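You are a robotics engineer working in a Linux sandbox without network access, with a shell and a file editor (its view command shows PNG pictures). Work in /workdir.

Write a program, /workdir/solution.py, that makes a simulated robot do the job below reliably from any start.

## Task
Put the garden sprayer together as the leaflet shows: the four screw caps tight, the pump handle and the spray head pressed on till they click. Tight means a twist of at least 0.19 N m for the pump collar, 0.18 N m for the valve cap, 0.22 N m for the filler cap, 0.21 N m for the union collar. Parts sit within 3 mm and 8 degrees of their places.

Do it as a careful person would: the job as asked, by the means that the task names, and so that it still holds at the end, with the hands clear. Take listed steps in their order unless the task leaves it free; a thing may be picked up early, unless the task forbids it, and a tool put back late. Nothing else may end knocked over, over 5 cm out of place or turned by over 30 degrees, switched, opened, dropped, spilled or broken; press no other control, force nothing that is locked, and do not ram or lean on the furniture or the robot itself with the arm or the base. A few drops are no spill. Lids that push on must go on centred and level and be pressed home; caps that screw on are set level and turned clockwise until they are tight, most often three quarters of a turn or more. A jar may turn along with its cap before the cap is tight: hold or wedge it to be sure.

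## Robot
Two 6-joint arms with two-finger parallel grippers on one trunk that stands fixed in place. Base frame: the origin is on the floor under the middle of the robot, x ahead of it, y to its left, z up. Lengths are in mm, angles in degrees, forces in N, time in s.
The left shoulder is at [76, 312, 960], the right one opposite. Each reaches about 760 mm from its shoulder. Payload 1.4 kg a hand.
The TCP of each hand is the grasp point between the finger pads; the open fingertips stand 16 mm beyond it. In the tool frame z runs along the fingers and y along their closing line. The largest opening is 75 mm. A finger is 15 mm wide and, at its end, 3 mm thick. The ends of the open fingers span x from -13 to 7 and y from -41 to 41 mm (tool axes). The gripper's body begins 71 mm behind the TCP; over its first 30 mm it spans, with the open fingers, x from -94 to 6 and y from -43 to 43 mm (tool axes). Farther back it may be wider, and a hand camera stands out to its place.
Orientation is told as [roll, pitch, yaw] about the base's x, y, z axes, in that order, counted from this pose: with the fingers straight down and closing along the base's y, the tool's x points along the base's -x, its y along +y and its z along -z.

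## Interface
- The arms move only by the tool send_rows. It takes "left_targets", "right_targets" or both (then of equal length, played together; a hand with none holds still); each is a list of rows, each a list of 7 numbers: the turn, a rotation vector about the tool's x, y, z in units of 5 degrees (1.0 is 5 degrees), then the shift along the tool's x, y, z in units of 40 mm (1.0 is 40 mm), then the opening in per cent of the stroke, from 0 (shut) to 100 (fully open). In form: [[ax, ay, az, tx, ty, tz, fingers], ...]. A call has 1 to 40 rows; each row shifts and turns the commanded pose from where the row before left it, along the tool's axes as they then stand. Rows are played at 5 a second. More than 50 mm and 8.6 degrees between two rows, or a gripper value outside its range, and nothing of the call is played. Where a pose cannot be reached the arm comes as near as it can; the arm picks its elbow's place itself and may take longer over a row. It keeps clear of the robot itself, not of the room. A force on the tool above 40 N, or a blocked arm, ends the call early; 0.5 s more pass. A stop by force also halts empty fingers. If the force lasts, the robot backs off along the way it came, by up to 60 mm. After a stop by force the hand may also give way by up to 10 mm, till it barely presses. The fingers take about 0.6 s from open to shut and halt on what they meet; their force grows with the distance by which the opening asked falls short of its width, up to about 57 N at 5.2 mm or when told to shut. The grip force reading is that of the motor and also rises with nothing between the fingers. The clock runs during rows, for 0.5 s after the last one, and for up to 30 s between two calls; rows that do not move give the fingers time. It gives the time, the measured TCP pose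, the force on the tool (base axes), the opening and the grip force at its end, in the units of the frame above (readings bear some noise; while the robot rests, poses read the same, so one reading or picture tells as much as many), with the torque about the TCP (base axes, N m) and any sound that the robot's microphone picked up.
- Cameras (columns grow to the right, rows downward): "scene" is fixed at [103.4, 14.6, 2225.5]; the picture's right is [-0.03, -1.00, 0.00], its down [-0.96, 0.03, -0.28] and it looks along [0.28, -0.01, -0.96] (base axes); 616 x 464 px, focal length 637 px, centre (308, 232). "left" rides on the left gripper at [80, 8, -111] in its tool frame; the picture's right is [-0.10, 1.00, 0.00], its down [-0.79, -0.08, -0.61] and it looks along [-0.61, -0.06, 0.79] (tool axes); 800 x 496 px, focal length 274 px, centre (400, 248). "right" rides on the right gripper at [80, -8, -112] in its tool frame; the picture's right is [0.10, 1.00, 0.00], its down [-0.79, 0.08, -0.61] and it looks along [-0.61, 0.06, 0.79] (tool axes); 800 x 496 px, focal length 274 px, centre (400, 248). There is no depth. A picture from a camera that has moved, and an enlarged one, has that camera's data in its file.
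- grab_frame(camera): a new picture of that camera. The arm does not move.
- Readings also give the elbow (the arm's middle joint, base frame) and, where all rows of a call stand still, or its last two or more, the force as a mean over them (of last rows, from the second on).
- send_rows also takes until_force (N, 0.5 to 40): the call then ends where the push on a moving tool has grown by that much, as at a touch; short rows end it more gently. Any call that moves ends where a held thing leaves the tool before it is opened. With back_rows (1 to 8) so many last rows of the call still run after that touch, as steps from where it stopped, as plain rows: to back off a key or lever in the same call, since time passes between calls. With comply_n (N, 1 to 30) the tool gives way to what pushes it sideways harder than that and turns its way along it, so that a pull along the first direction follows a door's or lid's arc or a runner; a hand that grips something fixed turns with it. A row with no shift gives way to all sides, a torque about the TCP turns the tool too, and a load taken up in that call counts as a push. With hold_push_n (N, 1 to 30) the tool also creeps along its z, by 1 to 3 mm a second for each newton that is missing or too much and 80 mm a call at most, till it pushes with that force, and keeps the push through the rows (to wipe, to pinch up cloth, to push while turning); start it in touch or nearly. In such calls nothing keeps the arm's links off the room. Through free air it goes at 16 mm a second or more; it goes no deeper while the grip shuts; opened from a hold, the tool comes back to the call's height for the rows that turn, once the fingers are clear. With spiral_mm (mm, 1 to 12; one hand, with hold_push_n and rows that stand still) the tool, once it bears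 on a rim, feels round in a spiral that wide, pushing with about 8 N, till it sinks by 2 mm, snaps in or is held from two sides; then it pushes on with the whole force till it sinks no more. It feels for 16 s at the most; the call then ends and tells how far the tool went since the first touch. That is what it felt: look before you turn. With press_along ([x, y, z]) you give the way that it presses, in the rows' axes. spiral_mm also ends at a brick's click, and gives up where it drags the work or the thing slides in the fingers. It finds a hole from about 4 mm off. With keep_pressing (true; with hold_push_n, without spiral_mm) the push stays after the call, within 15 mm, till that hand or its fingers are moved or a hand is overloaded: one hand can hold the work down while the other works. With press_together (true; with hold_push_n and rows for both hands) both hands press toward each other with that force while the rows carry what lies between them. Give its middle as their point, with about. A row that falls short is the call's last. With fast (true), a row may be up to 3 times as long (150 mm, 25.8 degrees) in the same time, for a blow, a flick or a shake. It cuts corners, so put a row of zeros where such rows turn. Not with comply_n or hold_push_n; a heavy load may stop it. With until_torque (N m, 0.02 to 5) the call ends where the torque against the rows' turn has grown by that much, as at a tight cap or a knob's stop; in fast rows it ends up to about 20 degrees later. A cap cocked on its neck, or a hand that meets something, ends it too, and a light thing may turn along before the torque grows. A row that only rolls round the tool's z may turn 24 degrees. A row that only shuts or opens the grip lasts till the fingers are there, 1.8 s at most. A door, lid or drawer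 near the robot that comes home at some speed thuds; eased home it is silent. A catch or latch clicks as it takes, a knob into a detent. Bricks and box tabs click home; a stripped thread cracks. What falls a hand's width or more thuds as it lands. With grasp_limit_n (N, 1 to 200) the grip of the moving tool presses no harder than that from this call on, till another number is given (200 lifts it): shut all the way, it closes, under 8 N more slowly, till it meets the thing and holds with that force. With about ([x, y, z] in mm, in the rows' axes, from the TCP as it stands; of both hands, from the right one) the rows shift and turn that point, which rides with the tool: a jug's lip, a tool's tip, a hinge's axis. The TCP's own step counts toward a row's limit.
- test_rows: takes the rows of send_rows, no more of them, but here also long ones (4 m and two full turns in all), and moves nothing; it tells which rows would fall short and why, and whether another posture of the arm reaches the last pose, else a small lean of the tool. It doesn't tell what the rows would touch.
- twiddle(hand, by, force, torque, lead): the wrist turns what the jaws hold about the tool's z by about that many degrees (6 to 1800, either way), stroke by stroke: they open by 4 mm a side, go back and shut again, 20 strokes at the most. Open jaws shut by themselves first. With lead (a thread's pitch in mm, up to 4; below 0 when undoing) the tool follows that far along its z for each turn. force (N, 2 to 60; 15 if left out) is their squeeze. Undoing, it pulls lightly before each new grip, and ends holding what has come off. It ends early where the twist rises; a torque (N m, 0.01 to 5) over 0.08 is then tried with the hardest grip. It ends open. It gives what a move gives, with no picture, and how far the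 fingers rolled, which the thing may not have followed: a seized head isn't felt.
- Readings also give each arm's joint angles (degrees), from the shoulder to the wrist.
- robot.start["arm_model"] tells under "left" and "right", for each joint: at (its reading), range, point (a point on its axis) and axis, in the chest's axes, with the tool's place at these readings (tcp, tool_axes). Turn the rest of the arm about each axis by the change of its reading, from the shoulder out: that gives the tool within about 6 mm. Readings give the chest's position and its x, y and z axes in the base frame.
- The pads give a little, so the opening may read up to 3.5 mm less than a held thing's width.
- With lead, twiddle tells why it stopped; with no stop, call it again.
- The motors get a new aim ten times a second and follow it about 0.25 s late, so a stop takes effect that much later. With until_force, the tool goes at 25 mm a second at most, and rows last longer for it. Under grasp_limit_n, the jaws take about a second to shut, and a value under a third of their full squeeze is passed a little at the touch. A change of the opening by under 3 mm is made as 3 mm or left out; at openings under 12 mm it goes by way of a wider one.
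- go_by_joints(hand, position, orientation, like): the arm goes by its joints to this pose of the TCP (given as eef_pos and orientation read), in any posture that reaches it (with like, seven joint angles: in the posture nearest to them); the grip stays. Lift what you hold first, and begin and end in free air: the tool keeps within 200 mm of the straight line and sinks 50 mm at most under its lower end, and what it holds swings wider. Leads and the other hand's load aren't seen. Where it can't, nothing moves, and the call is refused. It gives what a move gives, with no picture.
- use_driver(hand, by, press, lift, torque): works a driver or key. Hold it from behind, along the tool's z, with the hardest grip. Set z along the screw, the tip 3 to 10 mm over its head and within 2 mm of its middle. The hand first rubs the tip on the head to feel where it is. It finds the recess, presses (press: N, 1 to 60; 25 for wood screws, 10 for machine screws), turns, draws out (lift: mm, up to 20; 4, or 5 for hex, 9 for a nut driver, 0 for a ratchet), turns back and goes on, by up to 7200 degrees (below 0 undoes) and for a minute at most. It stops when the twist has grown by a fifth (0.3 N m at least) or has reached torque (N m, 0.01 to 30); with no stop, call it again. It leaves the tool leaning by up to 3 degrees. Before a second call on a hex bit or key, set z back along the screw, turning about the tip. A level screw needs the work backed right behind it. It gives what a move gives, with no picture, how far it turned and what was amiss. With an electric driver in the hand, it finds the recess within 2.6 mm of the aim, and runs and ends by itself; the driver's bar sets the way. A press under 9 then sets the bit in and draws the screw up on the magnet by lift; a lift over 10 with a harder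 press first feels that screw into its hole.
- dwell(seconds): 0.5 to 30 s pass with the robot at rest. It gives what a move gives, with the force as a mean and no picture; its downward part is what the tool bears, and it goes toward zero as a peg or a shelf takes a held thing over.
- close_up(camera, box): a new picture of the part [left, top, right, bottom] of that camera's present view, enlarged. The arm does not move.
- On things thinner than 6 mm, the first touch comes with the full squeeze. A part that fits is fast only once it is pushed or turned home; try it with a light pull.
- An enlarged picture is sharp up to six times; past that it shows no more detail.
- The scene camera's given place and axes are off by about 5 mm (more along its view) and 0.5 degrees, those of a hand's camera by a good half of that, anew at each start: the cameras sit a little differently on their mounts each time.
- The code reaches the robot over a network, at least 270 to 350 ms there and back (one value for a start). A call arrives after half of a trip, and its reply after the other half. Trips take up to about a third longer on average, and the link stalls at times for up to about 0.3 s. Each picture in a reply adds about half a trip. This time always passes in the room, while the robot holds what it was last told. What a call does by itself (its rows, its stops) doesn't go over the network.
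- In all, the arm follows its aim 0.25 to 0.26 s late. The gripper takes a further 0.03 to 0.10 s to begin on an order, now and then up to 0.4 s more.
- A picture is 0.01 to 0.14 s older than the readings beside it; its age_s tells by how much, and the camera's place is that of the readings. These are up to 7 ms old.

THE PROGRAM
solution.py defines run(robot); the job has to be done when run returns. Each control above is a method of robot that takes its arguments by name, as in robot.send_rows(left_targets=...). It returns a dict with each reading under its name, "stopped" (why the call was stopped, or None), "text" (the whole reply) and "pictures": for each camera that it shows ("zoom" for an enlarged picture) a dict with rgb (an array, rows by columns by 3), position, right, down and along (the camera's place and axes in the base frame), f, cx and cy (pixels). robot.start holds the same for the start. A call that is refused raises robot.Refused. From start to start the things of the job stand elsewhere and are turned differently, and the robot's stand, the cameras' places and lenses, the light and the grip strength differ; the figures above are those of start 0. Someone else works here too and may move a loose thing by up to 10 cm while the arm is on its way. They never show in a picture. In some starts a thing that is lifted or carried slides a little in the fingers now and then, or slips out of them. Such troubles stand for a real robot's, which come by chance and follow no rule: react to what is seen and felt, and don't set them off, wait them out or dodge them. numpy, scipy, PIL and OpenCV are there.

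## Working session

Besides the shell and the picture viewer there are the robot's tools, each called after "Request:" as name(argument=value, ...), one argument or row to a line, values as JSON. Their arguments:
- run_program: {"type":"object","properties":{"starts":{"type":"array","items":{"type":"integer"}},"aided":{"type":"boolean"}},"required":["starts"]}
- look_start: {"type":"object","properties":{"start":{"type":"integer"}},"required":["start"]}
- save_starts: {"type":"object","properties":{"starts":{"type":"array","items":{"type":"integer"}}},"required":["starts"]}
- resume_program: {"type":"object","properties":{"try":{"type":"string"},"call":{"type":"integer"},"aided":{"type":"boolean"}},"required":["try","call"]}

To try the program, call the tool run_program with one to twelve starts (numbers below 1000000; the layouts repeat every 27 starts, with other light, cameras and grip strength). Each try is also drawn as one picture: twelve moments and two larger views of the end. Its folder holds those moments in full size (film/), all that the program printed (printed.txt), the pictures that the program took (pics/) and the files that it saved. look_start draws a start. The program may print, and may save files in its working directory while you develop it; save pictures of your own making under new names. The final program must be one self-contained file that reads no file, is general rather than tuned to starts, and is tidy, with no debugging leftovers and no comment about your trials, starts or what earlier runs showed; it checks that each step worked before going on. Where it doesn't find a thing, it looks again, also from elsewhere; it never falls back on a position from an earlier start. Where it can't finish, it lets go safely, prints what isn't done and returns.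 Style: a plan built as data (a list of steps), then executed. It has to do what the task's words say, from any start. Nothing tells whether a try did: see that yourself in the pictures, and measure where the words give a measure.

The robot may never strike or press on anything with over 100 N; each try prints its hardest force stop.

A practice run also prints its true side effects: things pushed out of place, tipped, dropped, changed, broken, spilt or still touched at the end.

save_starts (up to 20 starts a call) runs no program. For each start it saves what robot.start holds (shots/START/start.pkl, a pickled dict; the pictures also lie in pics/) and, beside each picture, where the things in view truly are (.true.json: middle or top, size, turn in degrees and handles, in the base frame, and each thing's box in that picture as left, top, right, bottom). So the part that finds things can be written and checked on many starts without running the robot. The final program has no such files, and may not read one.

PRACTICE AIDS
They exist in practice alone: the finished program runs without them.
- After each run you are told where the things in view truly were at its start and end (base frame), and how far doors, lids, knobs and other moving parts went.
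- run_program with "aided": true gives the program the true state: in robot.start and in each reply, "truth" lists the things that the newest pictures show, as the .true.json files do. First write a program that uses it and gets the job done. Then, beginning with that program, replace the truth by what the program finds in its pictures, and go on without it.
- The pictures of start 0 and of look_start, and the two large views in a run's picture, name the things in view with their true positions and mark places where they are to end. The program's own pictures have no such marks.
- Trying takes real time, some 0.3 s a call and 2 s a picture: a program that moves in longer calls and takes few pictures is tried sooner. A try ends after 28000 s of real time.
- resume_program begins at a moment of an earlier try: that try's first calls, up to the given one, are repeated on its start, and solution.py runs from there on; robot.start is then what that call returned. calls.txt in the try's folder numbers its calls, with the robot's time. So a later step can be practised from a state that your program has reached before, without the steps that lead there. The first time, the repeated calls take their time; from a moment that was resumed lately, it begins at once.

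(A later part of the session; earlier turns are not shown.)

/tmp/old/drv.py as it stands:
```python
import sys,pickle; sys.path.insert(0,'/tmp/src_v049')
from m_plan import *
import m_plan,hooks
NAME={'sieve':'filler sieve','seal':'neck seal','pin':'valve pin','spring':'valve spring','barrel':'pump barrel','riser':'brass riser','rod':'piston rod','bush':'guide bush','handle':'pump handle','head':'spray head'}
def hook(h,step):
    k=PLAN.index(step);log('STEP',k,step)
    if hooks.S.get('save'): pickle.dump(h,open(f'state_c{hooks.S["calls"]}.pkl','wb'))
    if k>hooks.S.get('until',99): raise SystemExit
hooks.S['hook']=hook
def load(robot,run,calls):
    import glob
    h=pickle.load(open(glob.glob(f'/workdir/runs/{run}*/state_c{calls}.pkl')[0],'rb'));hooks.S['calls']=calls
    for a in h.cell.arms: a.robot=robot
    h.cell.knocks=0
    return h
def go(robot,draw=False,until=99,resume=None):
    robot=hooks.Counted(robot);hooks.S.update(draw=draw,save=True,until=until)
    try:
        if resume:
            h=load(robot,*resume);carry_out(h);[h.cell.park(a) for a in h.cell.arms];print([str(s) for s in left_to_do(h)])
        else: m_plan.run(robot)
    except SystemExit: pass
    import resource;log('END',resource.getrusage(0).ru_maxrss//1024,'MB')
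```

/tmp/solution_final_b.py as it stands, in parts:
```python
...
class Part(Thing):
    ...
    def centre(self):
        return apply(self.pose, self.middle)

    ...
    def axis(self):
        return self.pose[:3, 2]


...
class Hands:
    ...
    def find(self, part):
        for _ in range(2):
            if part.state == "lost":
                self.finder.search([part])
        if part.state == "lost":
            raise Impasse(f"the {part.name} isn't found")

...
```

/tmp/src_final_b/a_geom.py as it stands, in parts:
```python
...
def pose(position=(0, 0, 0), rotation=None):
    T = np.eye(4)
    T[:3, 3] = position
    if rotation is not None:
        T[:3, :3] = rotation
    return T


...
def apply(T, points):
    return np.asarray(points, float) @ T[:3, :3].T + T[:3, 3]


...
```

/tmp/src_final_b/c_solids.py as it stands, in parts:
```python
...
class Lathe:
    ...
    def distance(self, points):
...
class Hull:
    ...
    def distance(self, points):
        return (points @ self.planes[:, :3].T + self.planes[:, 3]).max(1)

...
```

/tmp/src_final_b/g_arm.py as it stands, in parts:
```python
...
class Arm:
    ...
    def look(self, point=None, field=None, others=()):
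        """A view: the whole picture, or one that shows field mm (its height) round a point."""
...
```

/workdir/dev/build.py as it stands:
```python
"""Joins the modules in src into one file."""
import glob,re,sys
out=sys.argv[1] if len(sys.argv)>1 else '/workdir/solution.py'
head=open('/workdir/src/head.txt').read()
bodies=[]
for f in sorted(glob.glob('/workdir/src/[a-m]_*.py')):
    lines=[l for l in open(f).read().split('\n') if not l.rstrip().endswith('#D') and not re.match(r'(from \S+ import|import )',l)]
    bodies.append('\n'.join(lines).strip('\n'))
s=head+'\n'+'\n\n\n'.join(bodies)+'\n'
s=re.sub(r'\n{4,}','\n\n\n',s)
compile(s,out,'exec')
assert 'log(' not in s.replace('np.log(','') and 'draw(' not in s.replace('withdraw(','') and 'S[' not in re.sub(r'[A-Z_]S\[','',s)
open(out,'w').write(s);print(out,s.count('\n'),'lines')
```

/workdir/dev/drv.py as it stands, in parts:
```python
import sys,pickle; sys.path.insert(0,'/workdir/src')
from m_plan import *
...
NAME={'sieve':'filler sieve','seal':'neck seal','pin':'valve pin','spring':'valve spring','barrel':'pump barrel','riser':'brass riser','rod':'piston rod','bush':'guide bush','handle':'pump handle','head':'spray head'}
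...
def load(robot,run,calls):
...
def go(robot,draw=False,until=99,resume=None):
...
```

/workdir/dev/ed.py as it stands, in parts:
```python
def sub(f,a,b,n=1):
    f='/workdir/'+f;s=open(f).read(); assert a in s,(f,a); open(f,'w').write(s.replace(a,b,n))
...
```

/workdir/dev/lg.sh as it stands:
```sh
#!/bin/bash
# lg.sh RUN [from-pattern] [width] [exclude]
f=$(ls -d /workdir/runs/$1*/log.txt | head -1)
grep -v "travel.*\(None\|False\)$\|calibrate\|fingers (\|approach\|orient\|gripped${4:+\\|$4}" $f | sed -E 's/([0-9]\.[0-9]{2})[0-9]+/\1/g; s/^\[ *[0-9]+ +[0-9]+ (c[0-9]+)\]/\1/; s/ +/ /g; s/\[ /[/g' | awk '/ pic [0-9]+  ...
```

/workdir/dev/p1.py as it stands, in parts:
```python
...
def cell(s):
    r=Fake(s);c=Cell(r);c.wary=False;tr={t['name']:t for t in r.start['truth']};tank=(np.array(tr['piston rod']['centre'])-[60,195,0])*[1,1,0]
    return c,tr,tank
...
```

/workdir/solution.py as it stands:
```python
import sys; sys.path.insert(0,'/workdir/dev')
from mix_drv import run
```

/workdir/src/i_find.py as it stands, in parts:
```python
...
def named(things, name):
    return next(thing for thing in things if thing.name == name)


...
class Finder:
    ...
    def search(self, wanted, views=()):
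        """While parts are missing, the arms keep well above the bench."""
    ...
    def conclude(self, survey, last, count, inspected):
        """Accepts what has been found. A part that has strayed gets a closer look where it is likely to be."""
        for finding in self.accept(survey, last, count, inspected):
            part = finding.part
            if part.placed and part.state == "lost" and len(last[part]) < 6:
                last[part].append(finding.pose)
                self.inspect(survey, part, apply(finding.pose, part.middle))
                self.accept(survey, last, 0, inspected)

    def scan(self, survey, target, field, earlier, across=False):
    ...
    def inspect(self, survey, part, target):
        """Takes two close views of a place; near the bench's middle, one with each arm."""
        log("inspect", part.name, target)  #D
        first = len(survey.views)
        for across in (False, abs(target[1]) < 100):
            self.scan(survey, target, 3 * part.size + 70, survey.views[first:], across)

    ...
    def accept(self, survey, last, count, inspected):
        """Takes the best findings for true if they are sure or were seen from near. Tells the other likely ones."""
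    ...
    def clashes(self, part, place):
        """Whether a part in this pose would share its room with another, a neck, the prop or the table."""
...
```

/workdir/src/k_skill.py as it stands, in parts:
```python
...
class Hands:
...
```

Request:
run_program(
  starts=[246,219,226,227,228],
  aided=true,
)

```text
start 246: the program ran to its end; ended at 435 s after 209 calls; force stops 0; side effects: none; picture: runs/066_start246/film.png
truly, at the start (base frame, mm): neck seal middle [365.0, 197.0, 768.0], turned -90.0 degrees; pump barrel middle [300.0, 188.0, 808.0], turned 47.0 degrees; piston rod middle [510.0, 212.0, 832.0], turned -90.0 degrees; guide bush middle [450.0, 161.0, 770.0], turned -146.0 degrees; valve pin middle [362.0, 300.0, 786.0], turned -44.0 degrees; valve spring middle [281.0, 285.0, 772.0], turned 100.0 degrees; filler sieve middle [259.0, -26.0, 783.0], turned -127.0 degrees; dip tube middle [510.0, -173.0, 811.0], turned -90.0 degrees; brass riser middle [392.0, -125.0, 793.0], turned 52.0 degrees; pump collar middle [440.0, 314.0, 783.0], turned -94.0 degrees; pump handle middle [334.0, 70.0, 777.0], turned 38.0 degrees; valve cap middle [247.0, 62.0, 775.0], turned -150.0 degrees; filler cap middle [266.0, -234.0, 774.0], turned -43.0 degrees; union collar middle [502.0, -285.0, 778.0], turned 83.0 degrees; spray head middle [372.0, -279.0, 773.0], turned 106.0 degrees; sprayer tank middle [450.0, 17.0, 809.0], turned -90.0 degrees
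truly, at the end (base frame, mm): neck seal middle [449.0, 17.0, 858.0], turned -107.0 degrees; pump barrel middle [300.0, 188.0, 808.0], turned 47.0 degrees; piston rod middle [510.0, 212.0, 832.0], turned -90.0 degrees; guide bush middle [450.0, 161.0, 770.0], turned -146.0 degrees; filler sieve middle [419.0, 94.0, 840.0], turned -145.0 degrees; dip tube middle [510.0, -173.0, 811.0], turned -90.0 degrees; brass riser middle [392.0, -125.0, 793.0], turned 52.0 degrees; pump collar middle [440.0, 314.0, 783.0], turned -94.0 degrees; pump handle middle [334.0, 70.0, 777.0], turned 38.0 degrees; valve cap middle [247.0, 62.0, 775.0], turned -150.0 degrees; filler cap middle [266.0, -234.0, 774.0], turned -43.0 degrees; union collar middle [502.0, -285.0, 778.0], turned 83.0 degrees; spray head middle [372.0, -279.0, 773.0], turned 106.0 degrees; sprayer tank middle [449.0, 17.0, 809.0], turned -90.0 degrees; garden sprayer board middle [495.0, 17.0, 773.0], turned -90.0 degrees; leaflet middle [652.0, 17.0, 895.0], turned -90.0 degrees
fit the seal: the seal can't be grasped

start 219: the program ran to its end; ended at 866 s after 404 calls; force stops 0; side effects: none; picture: runs/066_start219/film.png
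truly, at the start (base frame, mm): neck seal middle [365.0, 197.0, 768.0], turned -90.0 degrees; pump barrel middle [300.0, 188.0, 808.0], turned 47.0 degrees; piston rod middle [510.0, 212.0, 832.0], turned -90.0 degrees; guide bush middle [450.0, 161.0, 770.0], turned -146.0 degrees; valve pin middle [362.0, 300.0, 786.0], turned -44.0 degrees; valve spring middle [281.0, 285.0, 772.0], turned 100.0 degrees; filler sieve middle [259.0, -26.0, 783.0], turned -127.0 degrees; dip tube middle [510.0, -173.0, 811.0], turned -90.0 degrees; brass riser middle [392.0, -125.0, 793.0], turned 52.0 degrees; pump collar middle [440.0, 314.0, 783.0], turned -94.0 degrees; pump handle middle [334.0, 70.0, 777.0], turned 38.0 degrees; valve cap middle [247.0, 62.0, 775.0], turned -150.0 degrees; filler cap middle [266.0, -234.0, 774.0], turned -43.0 degrees; union collar middle [502.0, -285.0, 778.0], turned 83.0 degrees; spray head middle [372.0, -279.0, 773.0], turned 106.0 degrees; sprayer tank middle [450.0, 17.0, 809.0], turned -90.0 degrees
truly, at the end (base frame, mm): neck seal middle [450.0, 17.0, 858.0], turned -101.0 degrees; pump barrel middle [300.0, 188.0, 808.0], turned 47.0 degrees; piston rod middle [510.0, 212.0, 832.0], turned -90.0 degrees; filler sieve middle [421.0, 93.0, 840.0], turned -105.0 degrees; dip tube middle [510.0, -173.0, 811.0], turned -90.0 degrees; brass riser middle [392.0, -125.0, 793.0], turned 52.0 degrees; pump collar middle [440.0, 314.0, 783.0], turned -94.0 degrees; pump handle middle [334.0, 70.0, 777.0], turned 38.0 degrees; valve cap middle [247.0, 62.0, 775.0], turned -150.0 degrees; filler cap middle [266.0, -234.0, 774.0], turned -43.0 degrees; union collar middle [502.0, -285.0, 778.0], turned 83.0 degrees; spray head middle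 [372.0, -279.0, 773.0], turned 106.0 degrees; sprayer tank middle [450.0, 17.0, 809.0], turned -90.0 degrees; garden sprayer board middle [495.0, 17.0, 773.0], turned -90.0 degrees; leaflet middle [652.0, 17.0, 895.0], turned -90.0 degrees
fit the sieve: the sieve isn't where it was

start 226: the program ran to its end; ended at 753 s after 342 calls; force stops 0; side effects: none; picture: runs/066_start226/film.png
truly, at the start (base frame, mm): neck seal middle [279.0, 81.0, 766.0], turned -97.0 degrees; pump barrel middle [622.0, 331.0, 808.0], turned -157.0 degrees; piston rod middle [560.0, 212.0, 832.0], turned -90.0 degrees; guide bush middle [403.0, 162.0, 770.0], turned -100.0 degrees; valve pin middle [485.0, 150.0, 786.0], turned -140.0 degrees; valve spring middle [278.0, 249.0, 760.0], turned 68.0 degrees; filler sieve middle [469.0, -203.0, 783.0], turned -118.0 degrees; dip tube middle [560.0, -173.0, 811.0], turned -90.0 degrees; brass riser middle [444.0, -284.0, 793.0], turned 73.0 degrees; pump collar middle [383.0, 350.0, 780.0], turned -167.0 degrees; pump handle middle [360.0, 270.0, 777.0], turned -7.0 degrees; valve cap middle [345.0, 192.0, 775.0], turned -90.0 degrees; filler cap middle [357.0, -267.0, 774.0], turned 89.0 degrees; union collar middle [453.0, -123.0, 778.0], turned 131.0 degrees; spray head middle [530.0, -312.0, 769.0], turned 167.0 degrees; green tube middle [381.0, -584.0, 754.0]
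truly, at the end (base frame, mm): neck seal middle [500.0, 18.0, 858.0], turned 152.0 degrees; pump barrel middle [622.0, 331.0, 808.0], turned -157.0 degrees; piston rod middle [560.0, 212.0, 832.0], turned -90.0 degrees; guide bush middle [403.0, 162.0, 770.0], turned -100.0 degrees; valve pin middle [485.0, 150.0, 786.0], turned -140.0 degrees; valve spring middle [278.0, 249.0, 760.0], turned 68.0 degrees; filler sieve middle [471.0, 94.0, 840.0], turned -87.0 degrees; dip tube middle [560.0, -173.0, 811.0], turned -90.0 degrees; brass riser middle [444.0, -284.0, 793.0], turned 73.0 degrees; pump collar middle [383.0, 350.0, 780.0], turned -167.0 degrees; pump handle middle [360.0, 270.0, 777.0], turned -7.0 degrees; valve cap middle [345.0, 192.0, 775.0], turned -90.0 degrees; filler cap middle [357.0, -267.0, 774.0], turned 89.0 degrees; union collar middle [453.0, -123.0, 778.0], turned 131.0 degrees; spray head middle [530.0, -312.0, 769.0], turned 167.0 degrees; sprayer tank middle [501.0, 18.0, 809.0], turned -90.0 degrees

start 227: the program ran to its end; ended at 379 s after 164 calls; force stops 0; side effects: none; picture: runs/066_start227/film.png
truly, at the start (base frame, mm): neck seal middle [443.0, -27.0, 768.0], turned -94.0 degrees; pump barrel middle [543.0, 223.0, 808.0], turned 67.0 degrees; piston rod middle [610.0, 112.0, 832.0], turned -90.0 degrees; guide bush middle [457.0, 160.0, 770.0], turned -106.0 degrees; valve pin middle [483.0, 70.0, 786.0], turned -115.0 degrees; valve spring middle [451.0, 15.0, 772.0], turned -4.0 degrees; filler sieve middle [347.0, -290.0, 783.0], turned 155.0 degrees; dip tube middle [610.0, -273.0, 811.0], turned -90.0 degrees; brass riser middle [674.0, -384.0, 793.0], turned 67.0 degrees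; pump collar middle [376.0, 182.0, 783.0], turned -92.0 degrees; pump handle middle [337.0, 86.0, 777.0], turned -156.0 degrees; valve cap middle [347.0, 2.0, 775.0], turned -178.0 degrees; filler cap middle [439.0, -123.0, 774.0], turned 158.0 degrees; union collar middle [342.0, -139.0, 778.0], turned 72.0 degrees; spray head middle [525.0, -379.0, 773.0], turned 47.0 degrees; sprayer tank middle [550.0, -83.0, 809.0], turned -90.0 degrees
truly, at the end (base frame, mm): neck seal middle [551.0, -82.0, 858.0], turned -85.0 degrees; pump barrel middle [543.0, 223.0, 808.0], turned 67.0 degrees; piston rod middle [610.0, 112.0, 832.0], turned -90.0 degrees; guide bush middle [457.0, 160.0, 770.0], turned -106.0 degrees; valve pin middle [483.0, 70.0, 786.0], turned -115.0 degrees; valve spring middle [451.0, 15.0, 772.0], turned -4.0 degrees; filler sieve middle [521.0, -6.0, 840.0], turned 162.0 degrees; dip tube middle [610.0, -273.0, 811.0], turned -90.0 degrees; brass riser middle [674.0, -384.0, 793.0], turned 67.0 degrees; pump collar middle [376.0, 182.0, 783.0], turned -92.0 degrees; pump handle middle [337.0, 86.0, 777.0], turned -156.0 degrees; valve cap middle [347.0, 2.0, 775.0], turned -178.0 degrees; filler cap middle [439.0, -123.0, 774.0], turned 158.0 degrees; union collar middle [342.0, -139.0, 778.0], turned 72.0 degrees; spray head middle [525.0, -379.0, 773.0], turned 47.0 degrees; sprayer tank middle [551.0, -83.0, 809.0], turned -90.0 degrees
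fit the seal: the seal can't be grasped

start 228: the program ran to its end; ended at 498 s after 221 calls; force stops 0; side effects: none; picture: runs/066_start228/film.png
truly, at the start (base frame, mm): neck seal middle [351.0, 75.0, 768.0], turned 114.0 degrees; pump barrel middle [671.0, 69.0, 808.0], turned 92.0 degrees; piston rod middle [610.0, 12.0, 832.0], turned -90.0 degrees; guide bush middle [487.0, -32.0, 770.0], turned -43.0 degrees; valve pin middle [340.0, -105.0, 786.0], turned -40.0 degrees; valve spring middle [408.0, 36.0, 772.0], turned 33.0 degrees; filler sieve middle [340.0, -214.0, 783.0], turned 64.0 degrees; dip tube middle [610.0, -373.0, 811.0], turned -90.0 degrees; brass riser middle [540.0, -484.0, 793.0], turned -117.0 degrees; pump collar middle [525.0, 133.0, 783.0], turned 0.0 degrees; pump handle middle [520.0, 58.0, 777.0], turned -134.0 degrees; valve cap middle [560.0, -46.0, 775.0], turned 4.0 degrees; filler cap middle [536.0, -422.0, 774.0], turned -147.0 degrees; union collar middle [665.0, -439.0, 778.0], turned -136.0 degrees; spray head middle [352.0, -428.0, 773.0], turned -99.0 degrees; sprayer tank middle [550.0, -183.0, 809.0], turned -90.0 degrees
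truly, at the end (base frame, mm): neck seal middle [550.0, -182.0, 858.0], turned 100.0 degrees; pump barrel middle [671.0, 69.0, 808.0], turned 92.0 degrees; piston rod middle [610.0, 12.0, 832.0], turned -90.0 degrees; guide bush middle [487.0, -32.0, 770.0], turned -43.0 degrees; valve pin middle [340.0, -105.0, 786.0], turned -40.0 degrees; valve spring middle [408.0, 36.0, 772.0], turned 33.0 degrees; filler sieve middle [521.0, -107.0, 840.0], turned 72.0 degrees; dip tube middle [610.0, -373.0, 811.0], turned -90.0 degrees; brass riser middle [540.0, -484.0, 793.0], turned -117.0 degrees; pump collar middle [525.0, 133.0, 783.0], turned 0.0 degrees; pump handle middle [520.0, 58.0, 777.0], turned -134.0 degrees; valve cap middle [560.0, -46.0, 775.0], turned 4.0 degrees; filler cap middle [536.0, -422.0, 774.0], turned -147.0 degrees; union collar middle [665.0, -439.0, 778.0], turned -136.0 degrees; spray head middle [352.0, -428.0, 773.0], turned -99.0 degrees; sprayer tank middle [550.0, -183.0, 809.0], turned -90.0 degrees
fit the seal: the seal can't be grasped
```

```bash
cd /workdir; python dev/build.py; md5sum solution.py; awk 'length>120' solution.py | wc -l; diff solution.py /tmp/solution_final_b.py; cat > /tmp/chk.py <<'E'
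import sys,pickle,glob;sys.path.insert(0,'/workdir/dev');sys.path.insert(0,'/workdir/src')
from drv import *
for s in (246,219,226,227,228):
    fs=sorted(glob.glob(f'/workdir/runs/066_start{s}/state_c*.pkl'),key=lambda f:int(f.split('_c')[-1][:-4]))
    P=pickle.load(open(fs[-1],'rb')).cell.parts
    print(s,[l[l.find('MIX'):].strip() for l in open(f'/workdir/runs/066_start{s}/log.txt') if 'MIX' in l])
    print('   ',[(n,P[n].state,P[n].centre.round().tolist(),round(P[n].axis[2],1)) for n in ('filler cap','handle')],[n for n in P if P[n].state=='lost'])
E
python /tmp/chk.py; dev/lg.sh 066_start226 MIX 130 | grep -v "sweep\|sink\|sight\|look \|at grasp" | tail -45
```

```text
/workdir/solution.py 3124 lines
291dca9c8c49d05f0c78a38025a5eca2  solution.py
0
958,960d957
<     def lies_by(self, other):
<         return self.placed and other.distance(apply(self.pose, self.skin), 12.0).min() < 10
< 
2176,2181c2173,2176
<         """Whether a part in this pose would share its room with another, a neck, the prop or the table."""
<         skin, bench = apply(place, part.skin), self.cell.bench
<         others = [other for other in self.cell.parts.values() if other.state == "loose"]
<         pairs = [(named(bench, "prop"), skin, 1.5), (named(bench, "necks"), skin, -1.0)]
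<         pairs += [(other, skin, 1.5) for other in others]
<         pairs += [(part, apply(part.pose @ inv(place) @ other.pose, other.skin), 1.5) for other in others]
---
>         """Whether a part in this pose would lie deep inside another, a neck or the prop, or under the table."""
>         skin = apply(place, part.skin)
>         others = [(other, 1.5) for other in self.cell.parts.values() if other.state == "loose"]
>         others += [(named(self.cell.bench, "prop"), 1.5), (named(self.cell.bench, "necks"), -1.0)]
2183c2178
<                 or any(np.mean(thing.distance(points, 3.0) < near) > 0.3 for thing, points, near in pairs))
---
>                 or any(np.mean(other.distance(skin, 3.0) < near) > 0.3 for other, near in others))
2499,2502c2494,2496
<         if part.state == "lost":
<             self.finder.search([part])
<         if part.state == "lost":
<             self.look_again(part)
---
>         for _ in range(2):
>             if part.state == "lost":
>                 self.finder.search([part])
2506,2514d2499
<     def look_again(self, part):
<         """Looks anew for a part, and for the loose ones that lie close by it or may have been taken for it."""
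<         others = [other for other in self.cell.parts.values() if other.state == "loose" and other is not part]
<         doubtful = [part] + [other for other in others
<                              if COLOURS[other.name] == COLOURS[part.name] or part.lies_by(other)]
<         for each in doubtful:
<             each.lose()
<         self.finder.search(doubtful)
< 
2750c2735
<     def plan(self, hands, part, goals):
---
>     def plan(self, planner, part, goals):
2752d2736
<         planner = hands.planner
2760c2744
<         hands.look_again(part)
---
>         part.lose()
2768c2752
<         grasp, pick, put = self.plan(hands, part, goals)
---
>         grasp, pick, put = self.plan(hands.planner, part, goals)
246 ['MIX true filler cap [-184.04 -251.08  774.05] seal [-85.27 180.56 768.  ]']
    [('filler cap', 'loose', [-184.0, -252.0, 774.0], 1.0), ('handle', 'loose', [-117.0, 53.0, 777.0], 1.0)] []
219 ['MIX true filler cap [-184.13 -251.7   774.05] seal [-85.38 180.52 768.  ]']
    [('filler cap', 'loose', [-184.0, -252.0, 774.0], 1.0), ('handle', 'loose', [-0.0, -0.0, 843.0], 1.0)] []
226 ['MIX true filler cap [-142.79 -284.55  774.05] seal [-221.17   63.74  765.42]']
    [('filler cap', 'loose', [-143.0, -284.0, 774.0], 1.0), ('handle', 'loose', [-141.0, 254.0, 777.0], 1.0)] []
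227 ['MIX true handle [-212.44  169.69  777.14] seal [-107.01   56.48  767.59]']
    [('filler cap', 'loose', [-111.0, -40.0, 774.0], 1.0), ('handle', 'loose', [-213.0, 169.0, 778.0], 1.0)] []
228 ['MIX true filler cap [ -12.88 -239.53  774.05] seal [-199.32  257.94  768.62]']
    [('filler cap', 'loose', [-14.0, -239.0, 774.0], 1.0), ('handle', 'loose', [-30.0, 241.0, 777.0], 1.0)] []
c90 MIX true filler cap [-142.79 -284.55 774.05] seal [-221.17 63.74 765.42]
c90 STEP 0 fit the sieve
c90 sieve right (1.0, 17.1, 42, 46.5, 8, 6.0) 0.52 28 [13.13 22.54 113.36 4.89 -1.18 5.53]
c121 measure sieve (0.99, 188) [0.61 0.71 818.94] 0.27 -20.34
c121 STEP 1 fit the seal
c154 finding seal [5.72 0.47 839.37] 3.89 [0.04 0.17 0.15 0. ] False
c154 inspect seal [-149.85 -283.11 772.61]
c161 finding seal [-143.74 -283.29 769.46] 178.99 [-10.65 -0.14 0.6 42.25] True
c161 inspect seal [0.12 1.16 847.81]
c167 finding seal [3.25 0.36 842.25] 178.68 [0.68 0.3 0.24 0. ] True
c167 inspect seal [-233.01 304.1 760.61]
c173 finding seal [-245.57 274.39 762.34] 95.62 [-2.22 -0.2 0.43 40.83] True
c203 finding seal [99.15 -54.29 785.79] 91.23 [1.94 -0.13 0.42 59.45] False
c203 inspect seal [89.94 -38.36 772.61]
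c209 finding seal [91.38 -52.11 780.72] 89.06 [-0.36 -0.23 0.28 70.91] True
c209 inspect seal [-224.24 -34.65 760.61]
c212 scan failed
c216 finding seal [-222.76 -46.57 776.84] 98.16 [-2.6 -0.24 0.38 65.76] True
c216 inspect seal [-232.98 -93.2 760.61]
c222 finding seal [-249.55 -102.13 763.99] 101.34 [-2.77 -0.14 0.58 76.62] True
c225 scan failed
c226 scan failed
c251 finding seal [-1.47 -3.44 844.64] 6.71 [2.25 0.06 0.45 63.65] True
c251 inspect seal [-49.26 -111.7 847.81]
c257 finding seal [-42.19 -121.65 775.42] 81.27 [-1. -0.21 0.42 39.71] True
c257 inspect seal [-241.35 -293.38 760.61]
c263 finding seal [-245.74 -272.36 768.26] 90.69 [-6.93 -0.21 0.52 51.35] True
c263 inspect seal [-30.31 75.79 847.81]
c269 finding seal [-36.77 83.29 855.17] 91.38 [-0.19 -0.3 0.08 56.69] True
c271 inspect filler cap [-222. 63. 762.52]
c277 inspect handle [-141. 255. 774.29]
c283 finding handle [-140.75 253.8 777.33] 0.23 [25.76 0.41 0.72 37.47] True
c283 finding filler cap [-223.41 62.94 773.55] 9.95 [-6.2 -0.2 0.51 82.52] True
c283 finding filler cap [-223.41 62.94 773.55] 9.95 [-6.2 -0.2 0.51 82.52] True
c313 finding seal [-221.18 64.26 765.75] 32.66 [65.55 0.33 0.86 80.81] True
c313 finding filler cap [-142.82 -283.77 774.16] 1.0 [22.51 0.48 0.67 28.45] False
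c313 seal right (1.0, 20.3, 42, 15.5, 8, 5.5) 1.0 28 [58.97 33.42 98.71 29.19 15.81 -83.65]
c342 measure seal (0.93, 181) [-0.18 0.19 851.74] 0.35 -121.4
c342 STEP 2 fit the pin
c342 END 395 MB
```

```bash
cd /workdir; dev/lg.sh 066_start219 MIX 130 | grep -v "sweep\|sink\|sight\|look \|at grasp" | tail -52; grep -n "necks\|^NECK\|TANK_TOP =" src/f_shapes.py; grep -n '"handle"\|"filler cap"' src/f_shapes.py | head; grep -h "finding" runs/0[45]*/log.txt runs/06*/log.txt 2>/dev/null | wc -l
```

```text
c128 MIX true filler cap [-184.13 -251.7 774.05] seal [-85.38 180.52 768. ]
c128 STEP 0 fit the sieve
c128 sieve right (1.0, 17.1, 42, 46.5, 8, 6.0) 0.59 28 [50.99 6.34 135.51 -5. 10.46 -12.81]
c133 TROUBLE fit the sieve : the sieve isn't where it was
c135 STEP 0 fit the sieve
c136 inspect sieve [-192. -45. 775.74]
c142 finding sieve [-195.73 -41.6 782.88] 2.34 [-0.01 -0.44 0.01 74.73] True
c148 finding sieve [-143.05 -104.23 784.09] 0.6 [51.01 0.44 0.87 81.69] True
c148 finding seal [-200.05 -242.16 785.38] 88.89 [1.82 0.07 0.73 0. ] False
c148 finding seal [-200.05 -242.16 785.38] 88.89 [1.82 0.07 0.73 0. ] False
c148 sieve left (1.0, 17.1, 28, 45.0, 8, 6.0) 0.56 28 [-60.98 32. 89.92 25.35 6.42 -11.8 ]
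c179 measure sieve (0.99, 185) [0.4 0.28 818.85] 0.39 69.78
c179 STEP 1 fit the seal
c211 finding seal [-47.26 -128.28 778.68] 92.53 [-1.51 -0.25 0.7 26.03] False
c211 inspect seal [-182.29 -256.81 772.61]
c217 finding seal [-184.53 -253.56 767.29] 164.15 [-12.47 -0.09 0.76 40.79] True
c217 inspect seal [-111.45 46.88 772.61]
c223 finding seal [-116.15 55.25 782.72] 87.57 [-16.68 -0.2 0.65 90.23] True
c223 inspect seal [-42.18 -117.7 772.61]
c229 finding seal [-30.4 -115.94 776.47] 45.63 [-8.43 -0.27 0.69 28.56] True
c253 finding seal [-29.92 -117.3 774.57] 123.27 [-2. -0.11 0.65 28.46] True
c253 inspect seal [133.89 -215.46 772.61]
c259 finding seal [134.97 -210.61 777.54] 123.89 [-0.59 -0.16 0.55 46.76] True
c259 inspect seal [178.56 -226.63 772.61]
c265 finding seal [151.44 -219.67 779.15] 102.58 [0.09 -0.17 0.25 47.44] True
c265 inspect seal [-76.5 -79.37 772.61]
c271 finding seal [-75.31 -89.23 779.75] 85.23 [-4.11 -0.24 0.38 70.98] True
c303 finding seal [-40.37 -116.23 772.35] 57.95 [0.07 -0.13 0.68 28.41] True
c303 inspect seal [-240.56 223.17 760.61]
c309 finding seal [-267.24 212.92 769.37] 93.64 [-27.9 -0.47 0.6 68.06] True
c309 inspect seal [-64.11 -346.84 760.61]
c315 finding seal [-60.37 -349.92 765.36] 92.31 [-4.06 -0.31 0.35 49.18] True
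c315 inspect seal [6.43 -117.16 795.61]
c321 finding seal [-19.71 -109.54 779.9 ] 116.12 [3. 0.11 0.32 46.45] True
c323 inspect filler cap [-84. 180. 774.52]
c329 inspect handle [0. 0. 939.9]
c335 finding filler cap [-85.42 179.92 759.06] 173.83 [10.77 0.21 0.64 74.35] True
c335 finding handle [2.74 -0.99 838.62] 7.31 [3.12 0.34 0.41 0. ] True
c335 finding seal [3.52 -5.83 854.5 ] 91.22 [-1.04 -0.3 0.24 71.05] True
c335 inspect handle [2.74 -0.99 838.62]
c341 finding filler cap [-85.5 180.11 759.49] 173.97 [11.19 0.25 0.63 74.4 ] True
c341 finding handle [-0.36 -0.13 843.03] 4.08 [5.72 0.32 0.32 80.32] True
c341 finding filler cap [-85.5 180.11 759.49] 173.97 [11.19 0.25 0.63 74.4 ] True
c371 finding seal [-85.56 180.29 768.2 ] 0.14 [50.81 0.41 0.81 75.79] True
c371 finding filler cap [-184.31 -251.75 774.93] 0.71 [20.13 0.48 0.58 79.57] False
c371 seal left (1.0, 20.3, 10, 14.0, 8, 5.0) 0.51 28 [-20.83 21.68 111.19 31.51 0.44 2.41]
c396 blocked at 855.0
c404 measure seal (0.94, 167) [0.28 1.1 852.38] 0.35 127.64
c404 STEP 2 fit the pin
c404 END 370 MB
7:TABLE, BOARD, TANK_TOP = 750.0, 762.0, 837.7
9:NECKS = {"pump": (0.0, 0.0), "valve": (42.0, 76.0), "filler": (-30.0, 76.0), "union": (0.0, -76.0)}
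45:        Thing("necks", [neck("pump", 23.3, 855, [(21, 0), (21, 3), (16.85, 3)]),
99:    "filler cap": cap_outline(21.95, 24.1, 18.2, 0, 1.4),
103:    "handle": [(0, 18), (5.2, 18), (5.2, 1.5), (6.7, 0), (11.95, 0), (11.95, 16.8), (19.6, 16.8), (21.95, 19.1),
112:           "barrel": "white", "riser": "brass", "rod": "grey", "bush": "yellow", "filler cap": "black",
113:           "valve cap": "red", "union collar": "green", "pump collar": "green", "handle": "black",
2715
```

```bash
cd /workdir; dev/lg.sh 066_start219 . 130 | sed '/MIX/q' | grep "handle\|filler cap\|seal\|inspect"; sed -n 30,60p src/f_shapes.py; echo; for f in runs/*/log.txt; do grep -H "finding" $f | sed -E 's/ +/ /g; s/\[ /[/g' ; done | python -c "
import sys,re
import numpy as np
N={'pump':(0,0),'valve':(42,76),'filler':(-30,76),'union':(0,-76)}
for l in sys.stdin:
    m=re.search(r'runs/(\S+)/log.txt.*finding (.*?) \[(.*?)\] (\S+) \[(.*?)\] (\w+)',l)
    if not m: continue
    c=np.array(m[3].split(),float);v=np.array(m[5].split(),float)
    if len(v)<4: continue
    if c[2]>830 and abs(c[0])<70 and abs(c[1])<115 and v[0]>0 and v[1]>0.06 and v[2]>0.18: print(m[1],m[2],c.round(),round(float(m[4])),v.round(2),m[6])
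" | uniq | cut -c1-130 | tail -70
```

```text
c44 finding handle [-116.04 52.59 777.1 ] 0.65 [32.83 0.2 0.66 82.63] False
c44 finding seal [-85.21 180.21 767.68] 179.97 [18.05 0.34 0.74 0. ] False
c44 finding filler cap [-183.88 -252.43 775.9 ] 0.57 [8.52 0.17 0.55 71.44] False
c44 finding handle [-116.04 52.59 777.1 ] 0.65 [32.83 0.2 0.66 82.63] False
c44 finding seal [-85.21 180.21 767.68] 179.97 [18.05 0.34 0.74 0. ] False
c44 finding filler cap [-183.88 -252.43 775.9 ] 0.57 [8.52 0.17 0.55 71.44] False
c44 inspect sieve [-189.19 -34.47 775.74]
c50 inspect seal [-84.67 180.84 772.61]
c56 finding seal [-85.38 180.52 768.36] 0.52 [43.67 0.4 0.81 36.98] True
c56 finding filler cap [-92.85 183.34 787.31] 89.27 [-3.5 -0.3 0.29 95.13] True
c56 finding filler cap [-84.7 182.31 763.51] 176.8 [6.2 0.09 0.46 36.77] True
c56 finding handle [-85.59 187.18 780.11] 62.31 [-9.37 -0.28 0.41 93.49] True
c56 inspect spring [-170.5 272.14 767.87]
c62 inspect barrel [-160.82 161.23 777. ]
c68 inspect riser [-50.42 -129.79 777. ]
c74 inspect filler cap [-111.38 42.82 774.52]
c80 finding filler cap [-116.26 52.82 778.04] 0.45 [7.44 0.05 0.59 87.1 ] True
c80 inspect valve cap [-203.31 44.52 772.28]
c86 inspect handle [-110.55 42.42 774.29]
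c92 finding filler cap [-116.23 53.39 777.68] 6.72 [2.42 0. 0.42 78.15] True
c92 finding handle [-112.39 39.7 770.97] 170.1 [-21.63 -0.19 0.56 76.79] True
c92 inspect head [-64.42 -311.65 777. ]
c98 inspect filler cap [-186.25 -255.42 774.52]
c104 finding filler cap [-184.13 -251.7 775.09] 0.3 [45.55 0.4 0.59 49.19] True
c104 inspect handle [92.69 -33.42 774.29]
c110 finding handle [100.34 -25.27 777.62] 87.12 [-4.22 -0.34 0.4 74.71] True
c110 inspect handle [-36.92 -117.77 797.29]
c116 finding handle [-20.81 -118.59 780.98] 54.37 [-3.12 -0.09 0.53 54.38] True
c116 finding handle [-0.1 -0.31 844.96] 9.43 [2. 0.43 0.25 57.72] False
c116 inspect handle [26.56 -117.03 797.29]
c122 finding handle [22.22 -118.13 781.04] 52.58 [-1.57 -0.19 0.39 38.31] True
c122 inspect handle [0.4 1.04 849.49]
c128 finding handle [-0.97 -0.79 842.76] 2.5 [4.98 0.23 0.35 77.61] True
c128 MIX true filler cap [-184.13 -251.7 774.05] seal [-85.38 180.52 768. ]
    return Lathe(outline + [(r, top - depth) for r, depth in inside], pose([*NECKS[name], 0]))


def make_bench():
    lean = np.radians(30.0)
    sheet = pose([104.5, -0.25, 766.1], np.column_stack(
        [[0, -1, 0], [np.sin(lean), 0, np.cos(lean)], [-np.cos(lean), 0, np.sin(lean)]]))
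    rows = (8.7, 95.6, 183.4, 270.5)
    frames = ([[(u, rows[0], 0), (u, rows[3], 0)] for u in (-201, -101, 201)]
              + [[(u, rows[1], 0), (u, rows[3], 0)] for u in (0, 101)]
              + [[(50.5, rows[0], 0), (50.5, rows[1], 0)]]
              + [[(-201, v, 0), (201, v, 0)] for v in rows])
    prop = [(x, y, z) for y in (-205, 205) for x, z in ((112, BOARD), (330, BOARD), (256, 1022))]
    return [
        Thing("tank", [block((-70, 70), (-105, 105), (BOARD, TANK_TOP), 9.0)]),
        Thing("necks", [neck("pump", 23.3, 855, [(21, 0), (21, 3), (16.85, 3)]),
                        neck("valve", 11.5, 855, [(9.2, 0), (8.1, 1.1)]),
                        neck("filler", 17.5, 853, [(15, 0), (13.8, 1.2)]),
                        neck("union", 11.5, 855, [(7.05, 0), (5.55, 1.5)])]),
        Thing("leaflet", [block((-210.1, 210.1), (1.6, 301.6), (-0.5, 0)), Lines(frames, UP, PRINTED)], sheet),
        Thing("stands", bored_block((32.2, 87.8), (171, 292.7), 779.9, [(60, 195, 13.3), (60, 265, 17)])
              + [block((42.4, 77.6), (-266.8, -173.6), (BOARD, 771.5)),
                 block((47.4, 72.6), (-202.6, -177.6), (771.5, 796))]),
        Thing("cleats", [block((side * 71, side * 84.8), (-69.7, 69.7), (BOARD, 785.6)) for side in (1, -1)]
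              + [block((-39.8, 39.8), (side * 106, side * 120), (BOARD, 785.6)) for side in (1, -1)]),
        Thing("pegs", [block((-165, -135), (93, 123), (BOARD, 772)),
                       post(-149.6, 58.5, 3, BOARD, 773), post(-47, -205, 3, BOARD, 773)], crisp=False),
        Thing("board", [block(BOARD_X, BOARD_Y, (TABLE, BOARD))]),
        Thing("table", [block((-400, 500), (-900, 900), (600, TABLE))], crisp=False),
        Thing("prop", [Hull(prop)], crisp=False),
    ]

052_start11 spring [ 43.  73. 857.] 0 [ 0.13  0.09  0.23 38.67] True
052_start11 valve cap [ 42.  76. 866.] 1 [26.17  0.46  0.72 69.63] True
052_start11 union collar [  35. -100.  852.] 91 [46.39  0.34  0.77 92.68] False
052_start14 sieve [-30.  76. 840.] 0 [27.51  0.48  0.79 51.5 ] True
052_start14 spring [  4. -72. 854.] 20 [0.87 0.18 0.31 0.  ] True
052_start14 riser [-47. -85. 844.] 96 [40.01  0.32  0.75 94.39] False
052_start14 rod [  1.   0. 854.] 0 [10.07  0.42  0.57 35.43] True
052_start14 bush [  0.   0. 874.] 1 [10.25  0.48  0.76  0.  ] False
052_start14 spring [ 43.  76. 857.] 12 [0.16 0.15 0.24 0.  ] False
052_start14 bush [  1.   0. 873.] 0 [31.14  0.45  0.63 41.6 ] False
052_start14 spring [ 10.  97. 848.] 127 [0.62 0.07 0.28 0.  ] False
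052_start14 pump collar [  1.   0. 873.] 1 [51.38  0.41  0.82 44.87] True
052_start14 handle [  2.  -1. 924.] 0 [21.98  0.36  0.64 47.53] True
052_start18 pin [ 42.  76. 864.] 1 [4.06 0.4  0.69 0.  ] False
052_start18 pin [ 42.  76. 864.] 0 [12.24  0.33  0.61 72.51] False
052_start18 bush [  0.  -0. 873.] 0 [3.53 0.45 0.5  0.  ] False
052_start18 bush [  0.  -0. 874.] 0 [ 16.42   0.45   0.52 106.45] False
052_start18 filler cap [-31.  37. 859.] 90 [22.11  0.44  0.7  57.61] True
052_start18 valve cap [ 43.  77. 866.] 1 [25.35  0.46  0.77 37.28] True
052_start18 pump collar [  1.   0. 874.] 1 [48.49  0.44  0.74 52.33] True
052_start18 handle [  2.   1. 924.] 1 [13.3   0.41  0.65  0.  ] False
052_start18 handle [  2.   0. 924.] 0 [31.97  0.4   0.55 50.6 ] True
052_start20 union collar [  1. -77. 868.] 1 [25.22  0.42  0.74 31.36] True
052_start23 seal [ -0.  -1. 857.] 1 [13.47  0.38  0.8   0.  ] False
052_start23 seal [ -0.  -1. 858.] 1 [ 30.4    0.36   0.82 104.23] False
052_start23 pin [ 58.  95. 858.] 47 [0.41 0.08 0.27 0.  ] False
052_start23 bush [ -1.   0. 873.] 0 [17.77  0.48  0.76 61.34] True
052_start23 head [  2. -39. 856.] 175 [18.86  0.4   0.61 56.57] False
052_start23 head [  2. -39. 856.] 175 [14.55  0.33  0.59 64.06] True
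052_start25 sieve [-30.  76. 840.] 0 [29.9   0.48  0.81 30.53] True
052_start25 seal [  5.  62. 842.] 179 [38.63  0.35  0.9  97.97] False
052_start25 spring [ 41.  76. 856.] 0 [3.34 0.48 0.63 0.  ] False
052_start25 spring [ 42.  76. 856.] 1 [10.65  0.38  0.55 77.87] False
052_start25 riser [-65. -91. 868.] 0 [36.66  0.37  0.61 59.4 ] True
052_start25 bush [  2.   1. 873.] 0 [5.09 0.35 0.63 0.  ] False
052_start25 bush [  0.   0. 873.] 0 [18.83  0.39  0.59 94.63] False
052_start25 union collar [ -1. -78. 868.] 1 [8.71 0.38 0.69 0.  ] False
052_start25 union collar [ -0. -76. 869.] 0 [ 43.26   0.34   0.75 104.88] False
052_start25 pump collar [  1.  -1. 873.] 0 [49.72  0.41  0.78 60.42] True
052_start25 handle [  1.  -0. 924.] 0 [16.57  0.38  0.58 72.82] True
052_start3 spring [ 50.  71. 842.] 91 [0.18 0.12 0.32 0.  ] True
052_start6 seal [ -0.  -1. 858.] 2 [29.65  0.38  0.84 34.35] True
052_start6 spring [ 42.  77. 855.] 3 [1.82 0.51 0.48 0.  ] False
052_start6 spring [ 41.  76. 856.] 4 [ 5.66  0.45  0.51 89.72] False
052_start6 bush [  1.   0. 874.] 1 [14.02  0.46  0.71 70.09] True
052_start6 filler cap [-29.  76. 862.] 0 [14.85  0.47  0.5  54.93] True
052_start6 valve cap [ 42.  76. 866.] 1 [20.37  0.4   0.69 49.45] True
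052_start6 pump collar [  1.   1. 873.] 0 [48.41  0.43  0.74 67.18] True
052_start6 head [-31. -52. 856.] 175 [23.54  0.43  0.72 27.1 ] True
052_start6 handle [  1.  -0. 924.] 0 [13.42  0.32  0.53 38.78] True
052_start8 sieve [-30.  76. 840.] 0 [29.21  0.47  0.8  42.05] True
052_start8 seal [  0.  -1. 858.] 1 [13.47  0.32  0.81  0.  ] False
052_start8 seal [  0.  -0. 858.] 1 [40.82  0.31  0.81 88.22] False
052_start8 spring [ 42.  77. 856.] 1 [ 3.33  0.46  0.44 68.41] True
052_start8 riser [ -1. -76. 889.] 0 [14.35  0.45  0.54 57.03] True
052_start8 rod [ 19. -28. 850.] 40 [1.16 0.15 0.49 0.  ] True
052_start8 rod [-23.   1. 904.] 37 [ 2.86  0.08  0.55 65.15] True
052_start8 rod [ -1. -23. 848.] 34 [3.28 0.15 0.66 6.68] True
052_start8 filler cap [-29.  76. 862.] 0 [25.    0.48  0.61 63.39] True
056_start14 union collar [  1. -78. 906.] 21 [8.97 0.43 0.77 0.  ] False
057_start14 union collar [  1. -78. 906.] 21 [8.39 0.4  0.79 0.  ] False
057_start14 union collar [  1. -77. 906.] 159 [23.54  0.37  0.79 11.26] True
057_start14 union collar [  1. -77. 907.] 22 [45.8   0.33  0.77 87.36] True
062_start79 filler cap [  1.  -2. 842.] 3 [ 2.37  0.36  0.2  87.08] True
066_start219 handle [ -0.  -0. 845.] 9 [ 2.    0.43  0.25 57.72] False
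066_start219 handle [ -1.  -1. 843.] 2 [ 4.98  0.23  0.35 77.61] True
066_start219 handle [  3.  -1. 839.] 7 [3.12 0.34 0.41 0.  ] True
066_start219 handle [ -0.  -0. 843.] 4 [ 5.72  0.32  0.32 80.32] True
066_start226 seal [  3.   0. 842.] 179 [0.68 0.3  0.24 0.  ] True
066_start228 filler cap [ -0.  -0. 843.] 2 [ 9.68  0.45  0.43 55.46] True
```

```bash
cd /workdir; cp solution.py /tmp/solution_final_c.py; cp -r src /tmp/src_final_c; cd dev; PYTHONPATH=. python - <<'E'
from ed import *
sub('src/i_find.py','''        """Accepts what has been found. A part that has strayed gets a closer look where it is likely to be."""
        for finding in self.accept(survey, last, count, inspected):
            part = finding.part
            if part.placed and part.state == "lost" and len(last[part]) < 6:
                last[part].append(finding.pose)
                self.inspect(survey, part, apply(finding.pose, part.middle))
                self.accept(survey, last, 0, inspected)
''','''        """Accepts what has been found, and keeps likely poses in mind. A part that has strayed gets a closer look."""
        for finding in self.accept(survey, last, count, inspected):
            part = finding.part
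            if part.state != "lost" or len(last[part]) > 5:
                continue
            if part.placed or all(gap(place, finding.pose)[0] > 5 for place in last[part]):
                last[part].append(finding.pose)
            if part.placed:
                self.inspect(survey, part, apply(finding.pose, part.middle))
                self.accept(survey, last, 0, inspected)
''')
sub('src/i_find.py','''        """Whether a part in this pose would share its room with another, a neck, the prop or the table."""
        skin, bench = apply(place, part.skin), self.cell.bench
''','''        """Whether a part in this pose would share its room with another, a neck, the prop or the table.

        The tank's dark openings look like black parts, but none of those reaches into the tank.
        """
        skin, bench = apply(place, part.skin), self.cell.bench
        if COLOURS[part.name] == "black" and named(bench, "tank").distance(skin, 1.0).min() < -4:
            return True
''')
E
cd ..; cat > /tmp/clash2.py <<'E'
import sys,pickle;sys.path.insert(0,'/workdir/dev');sys.path.insert(0,'/workdir/src')
from drv import *
h=pickle.load(open('/workdir/runs/065_start246/state_c59.pkl','rb'))
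P=h.cell.parts
def t(n,place):
    P[n].state='lost';r=h.finder.clashes(P[n],place);P[n].state='loose';return bool(r)
print('true poses refused',[n for n in P if t(n,P[n].pose)])
print('homes refused',[n for n in P if t(n,P[n].home)])
for n in ('handle','filler cap','seal'):
    print(n,[t(n,pose([0,0,z-P[n].middle[2]])) for z in (839,842,845)],'on tank top',t(n,pose([-40,-50,TANK_TOP-1.5])))
E
python /tmp/clash2.py
cat > dev/survey_drv.py <<'E'
"""Runs the survey alone and prints how far each part is booked from its true place."""
import sys,os; sys.path.insert(0,'/workdir/dev')
from drv import go,NAME
import k_skill
from k_skill import *
def run(robot):
    old=k_skill.Hands.prepare
    truth=robot.start['truth']
    def prepare(self):
        old(self)
        import pickle; pickle.dump(truth,open('truth.pkl','wb'))
    k_skill.Hands.prepare=prepare
    go(robot,draw=False,until=-1)
E
printf "import sys; sys.path.insert(0,'/workdir/dev')\nfrom survey_drv import run\n" > solution.py
```

```text
true poses refused []
homes refused []
handle [True, True, True] on tank top False
filler cap [True, True, True] on tank top False
seal [True, True, True] on tank top False
```

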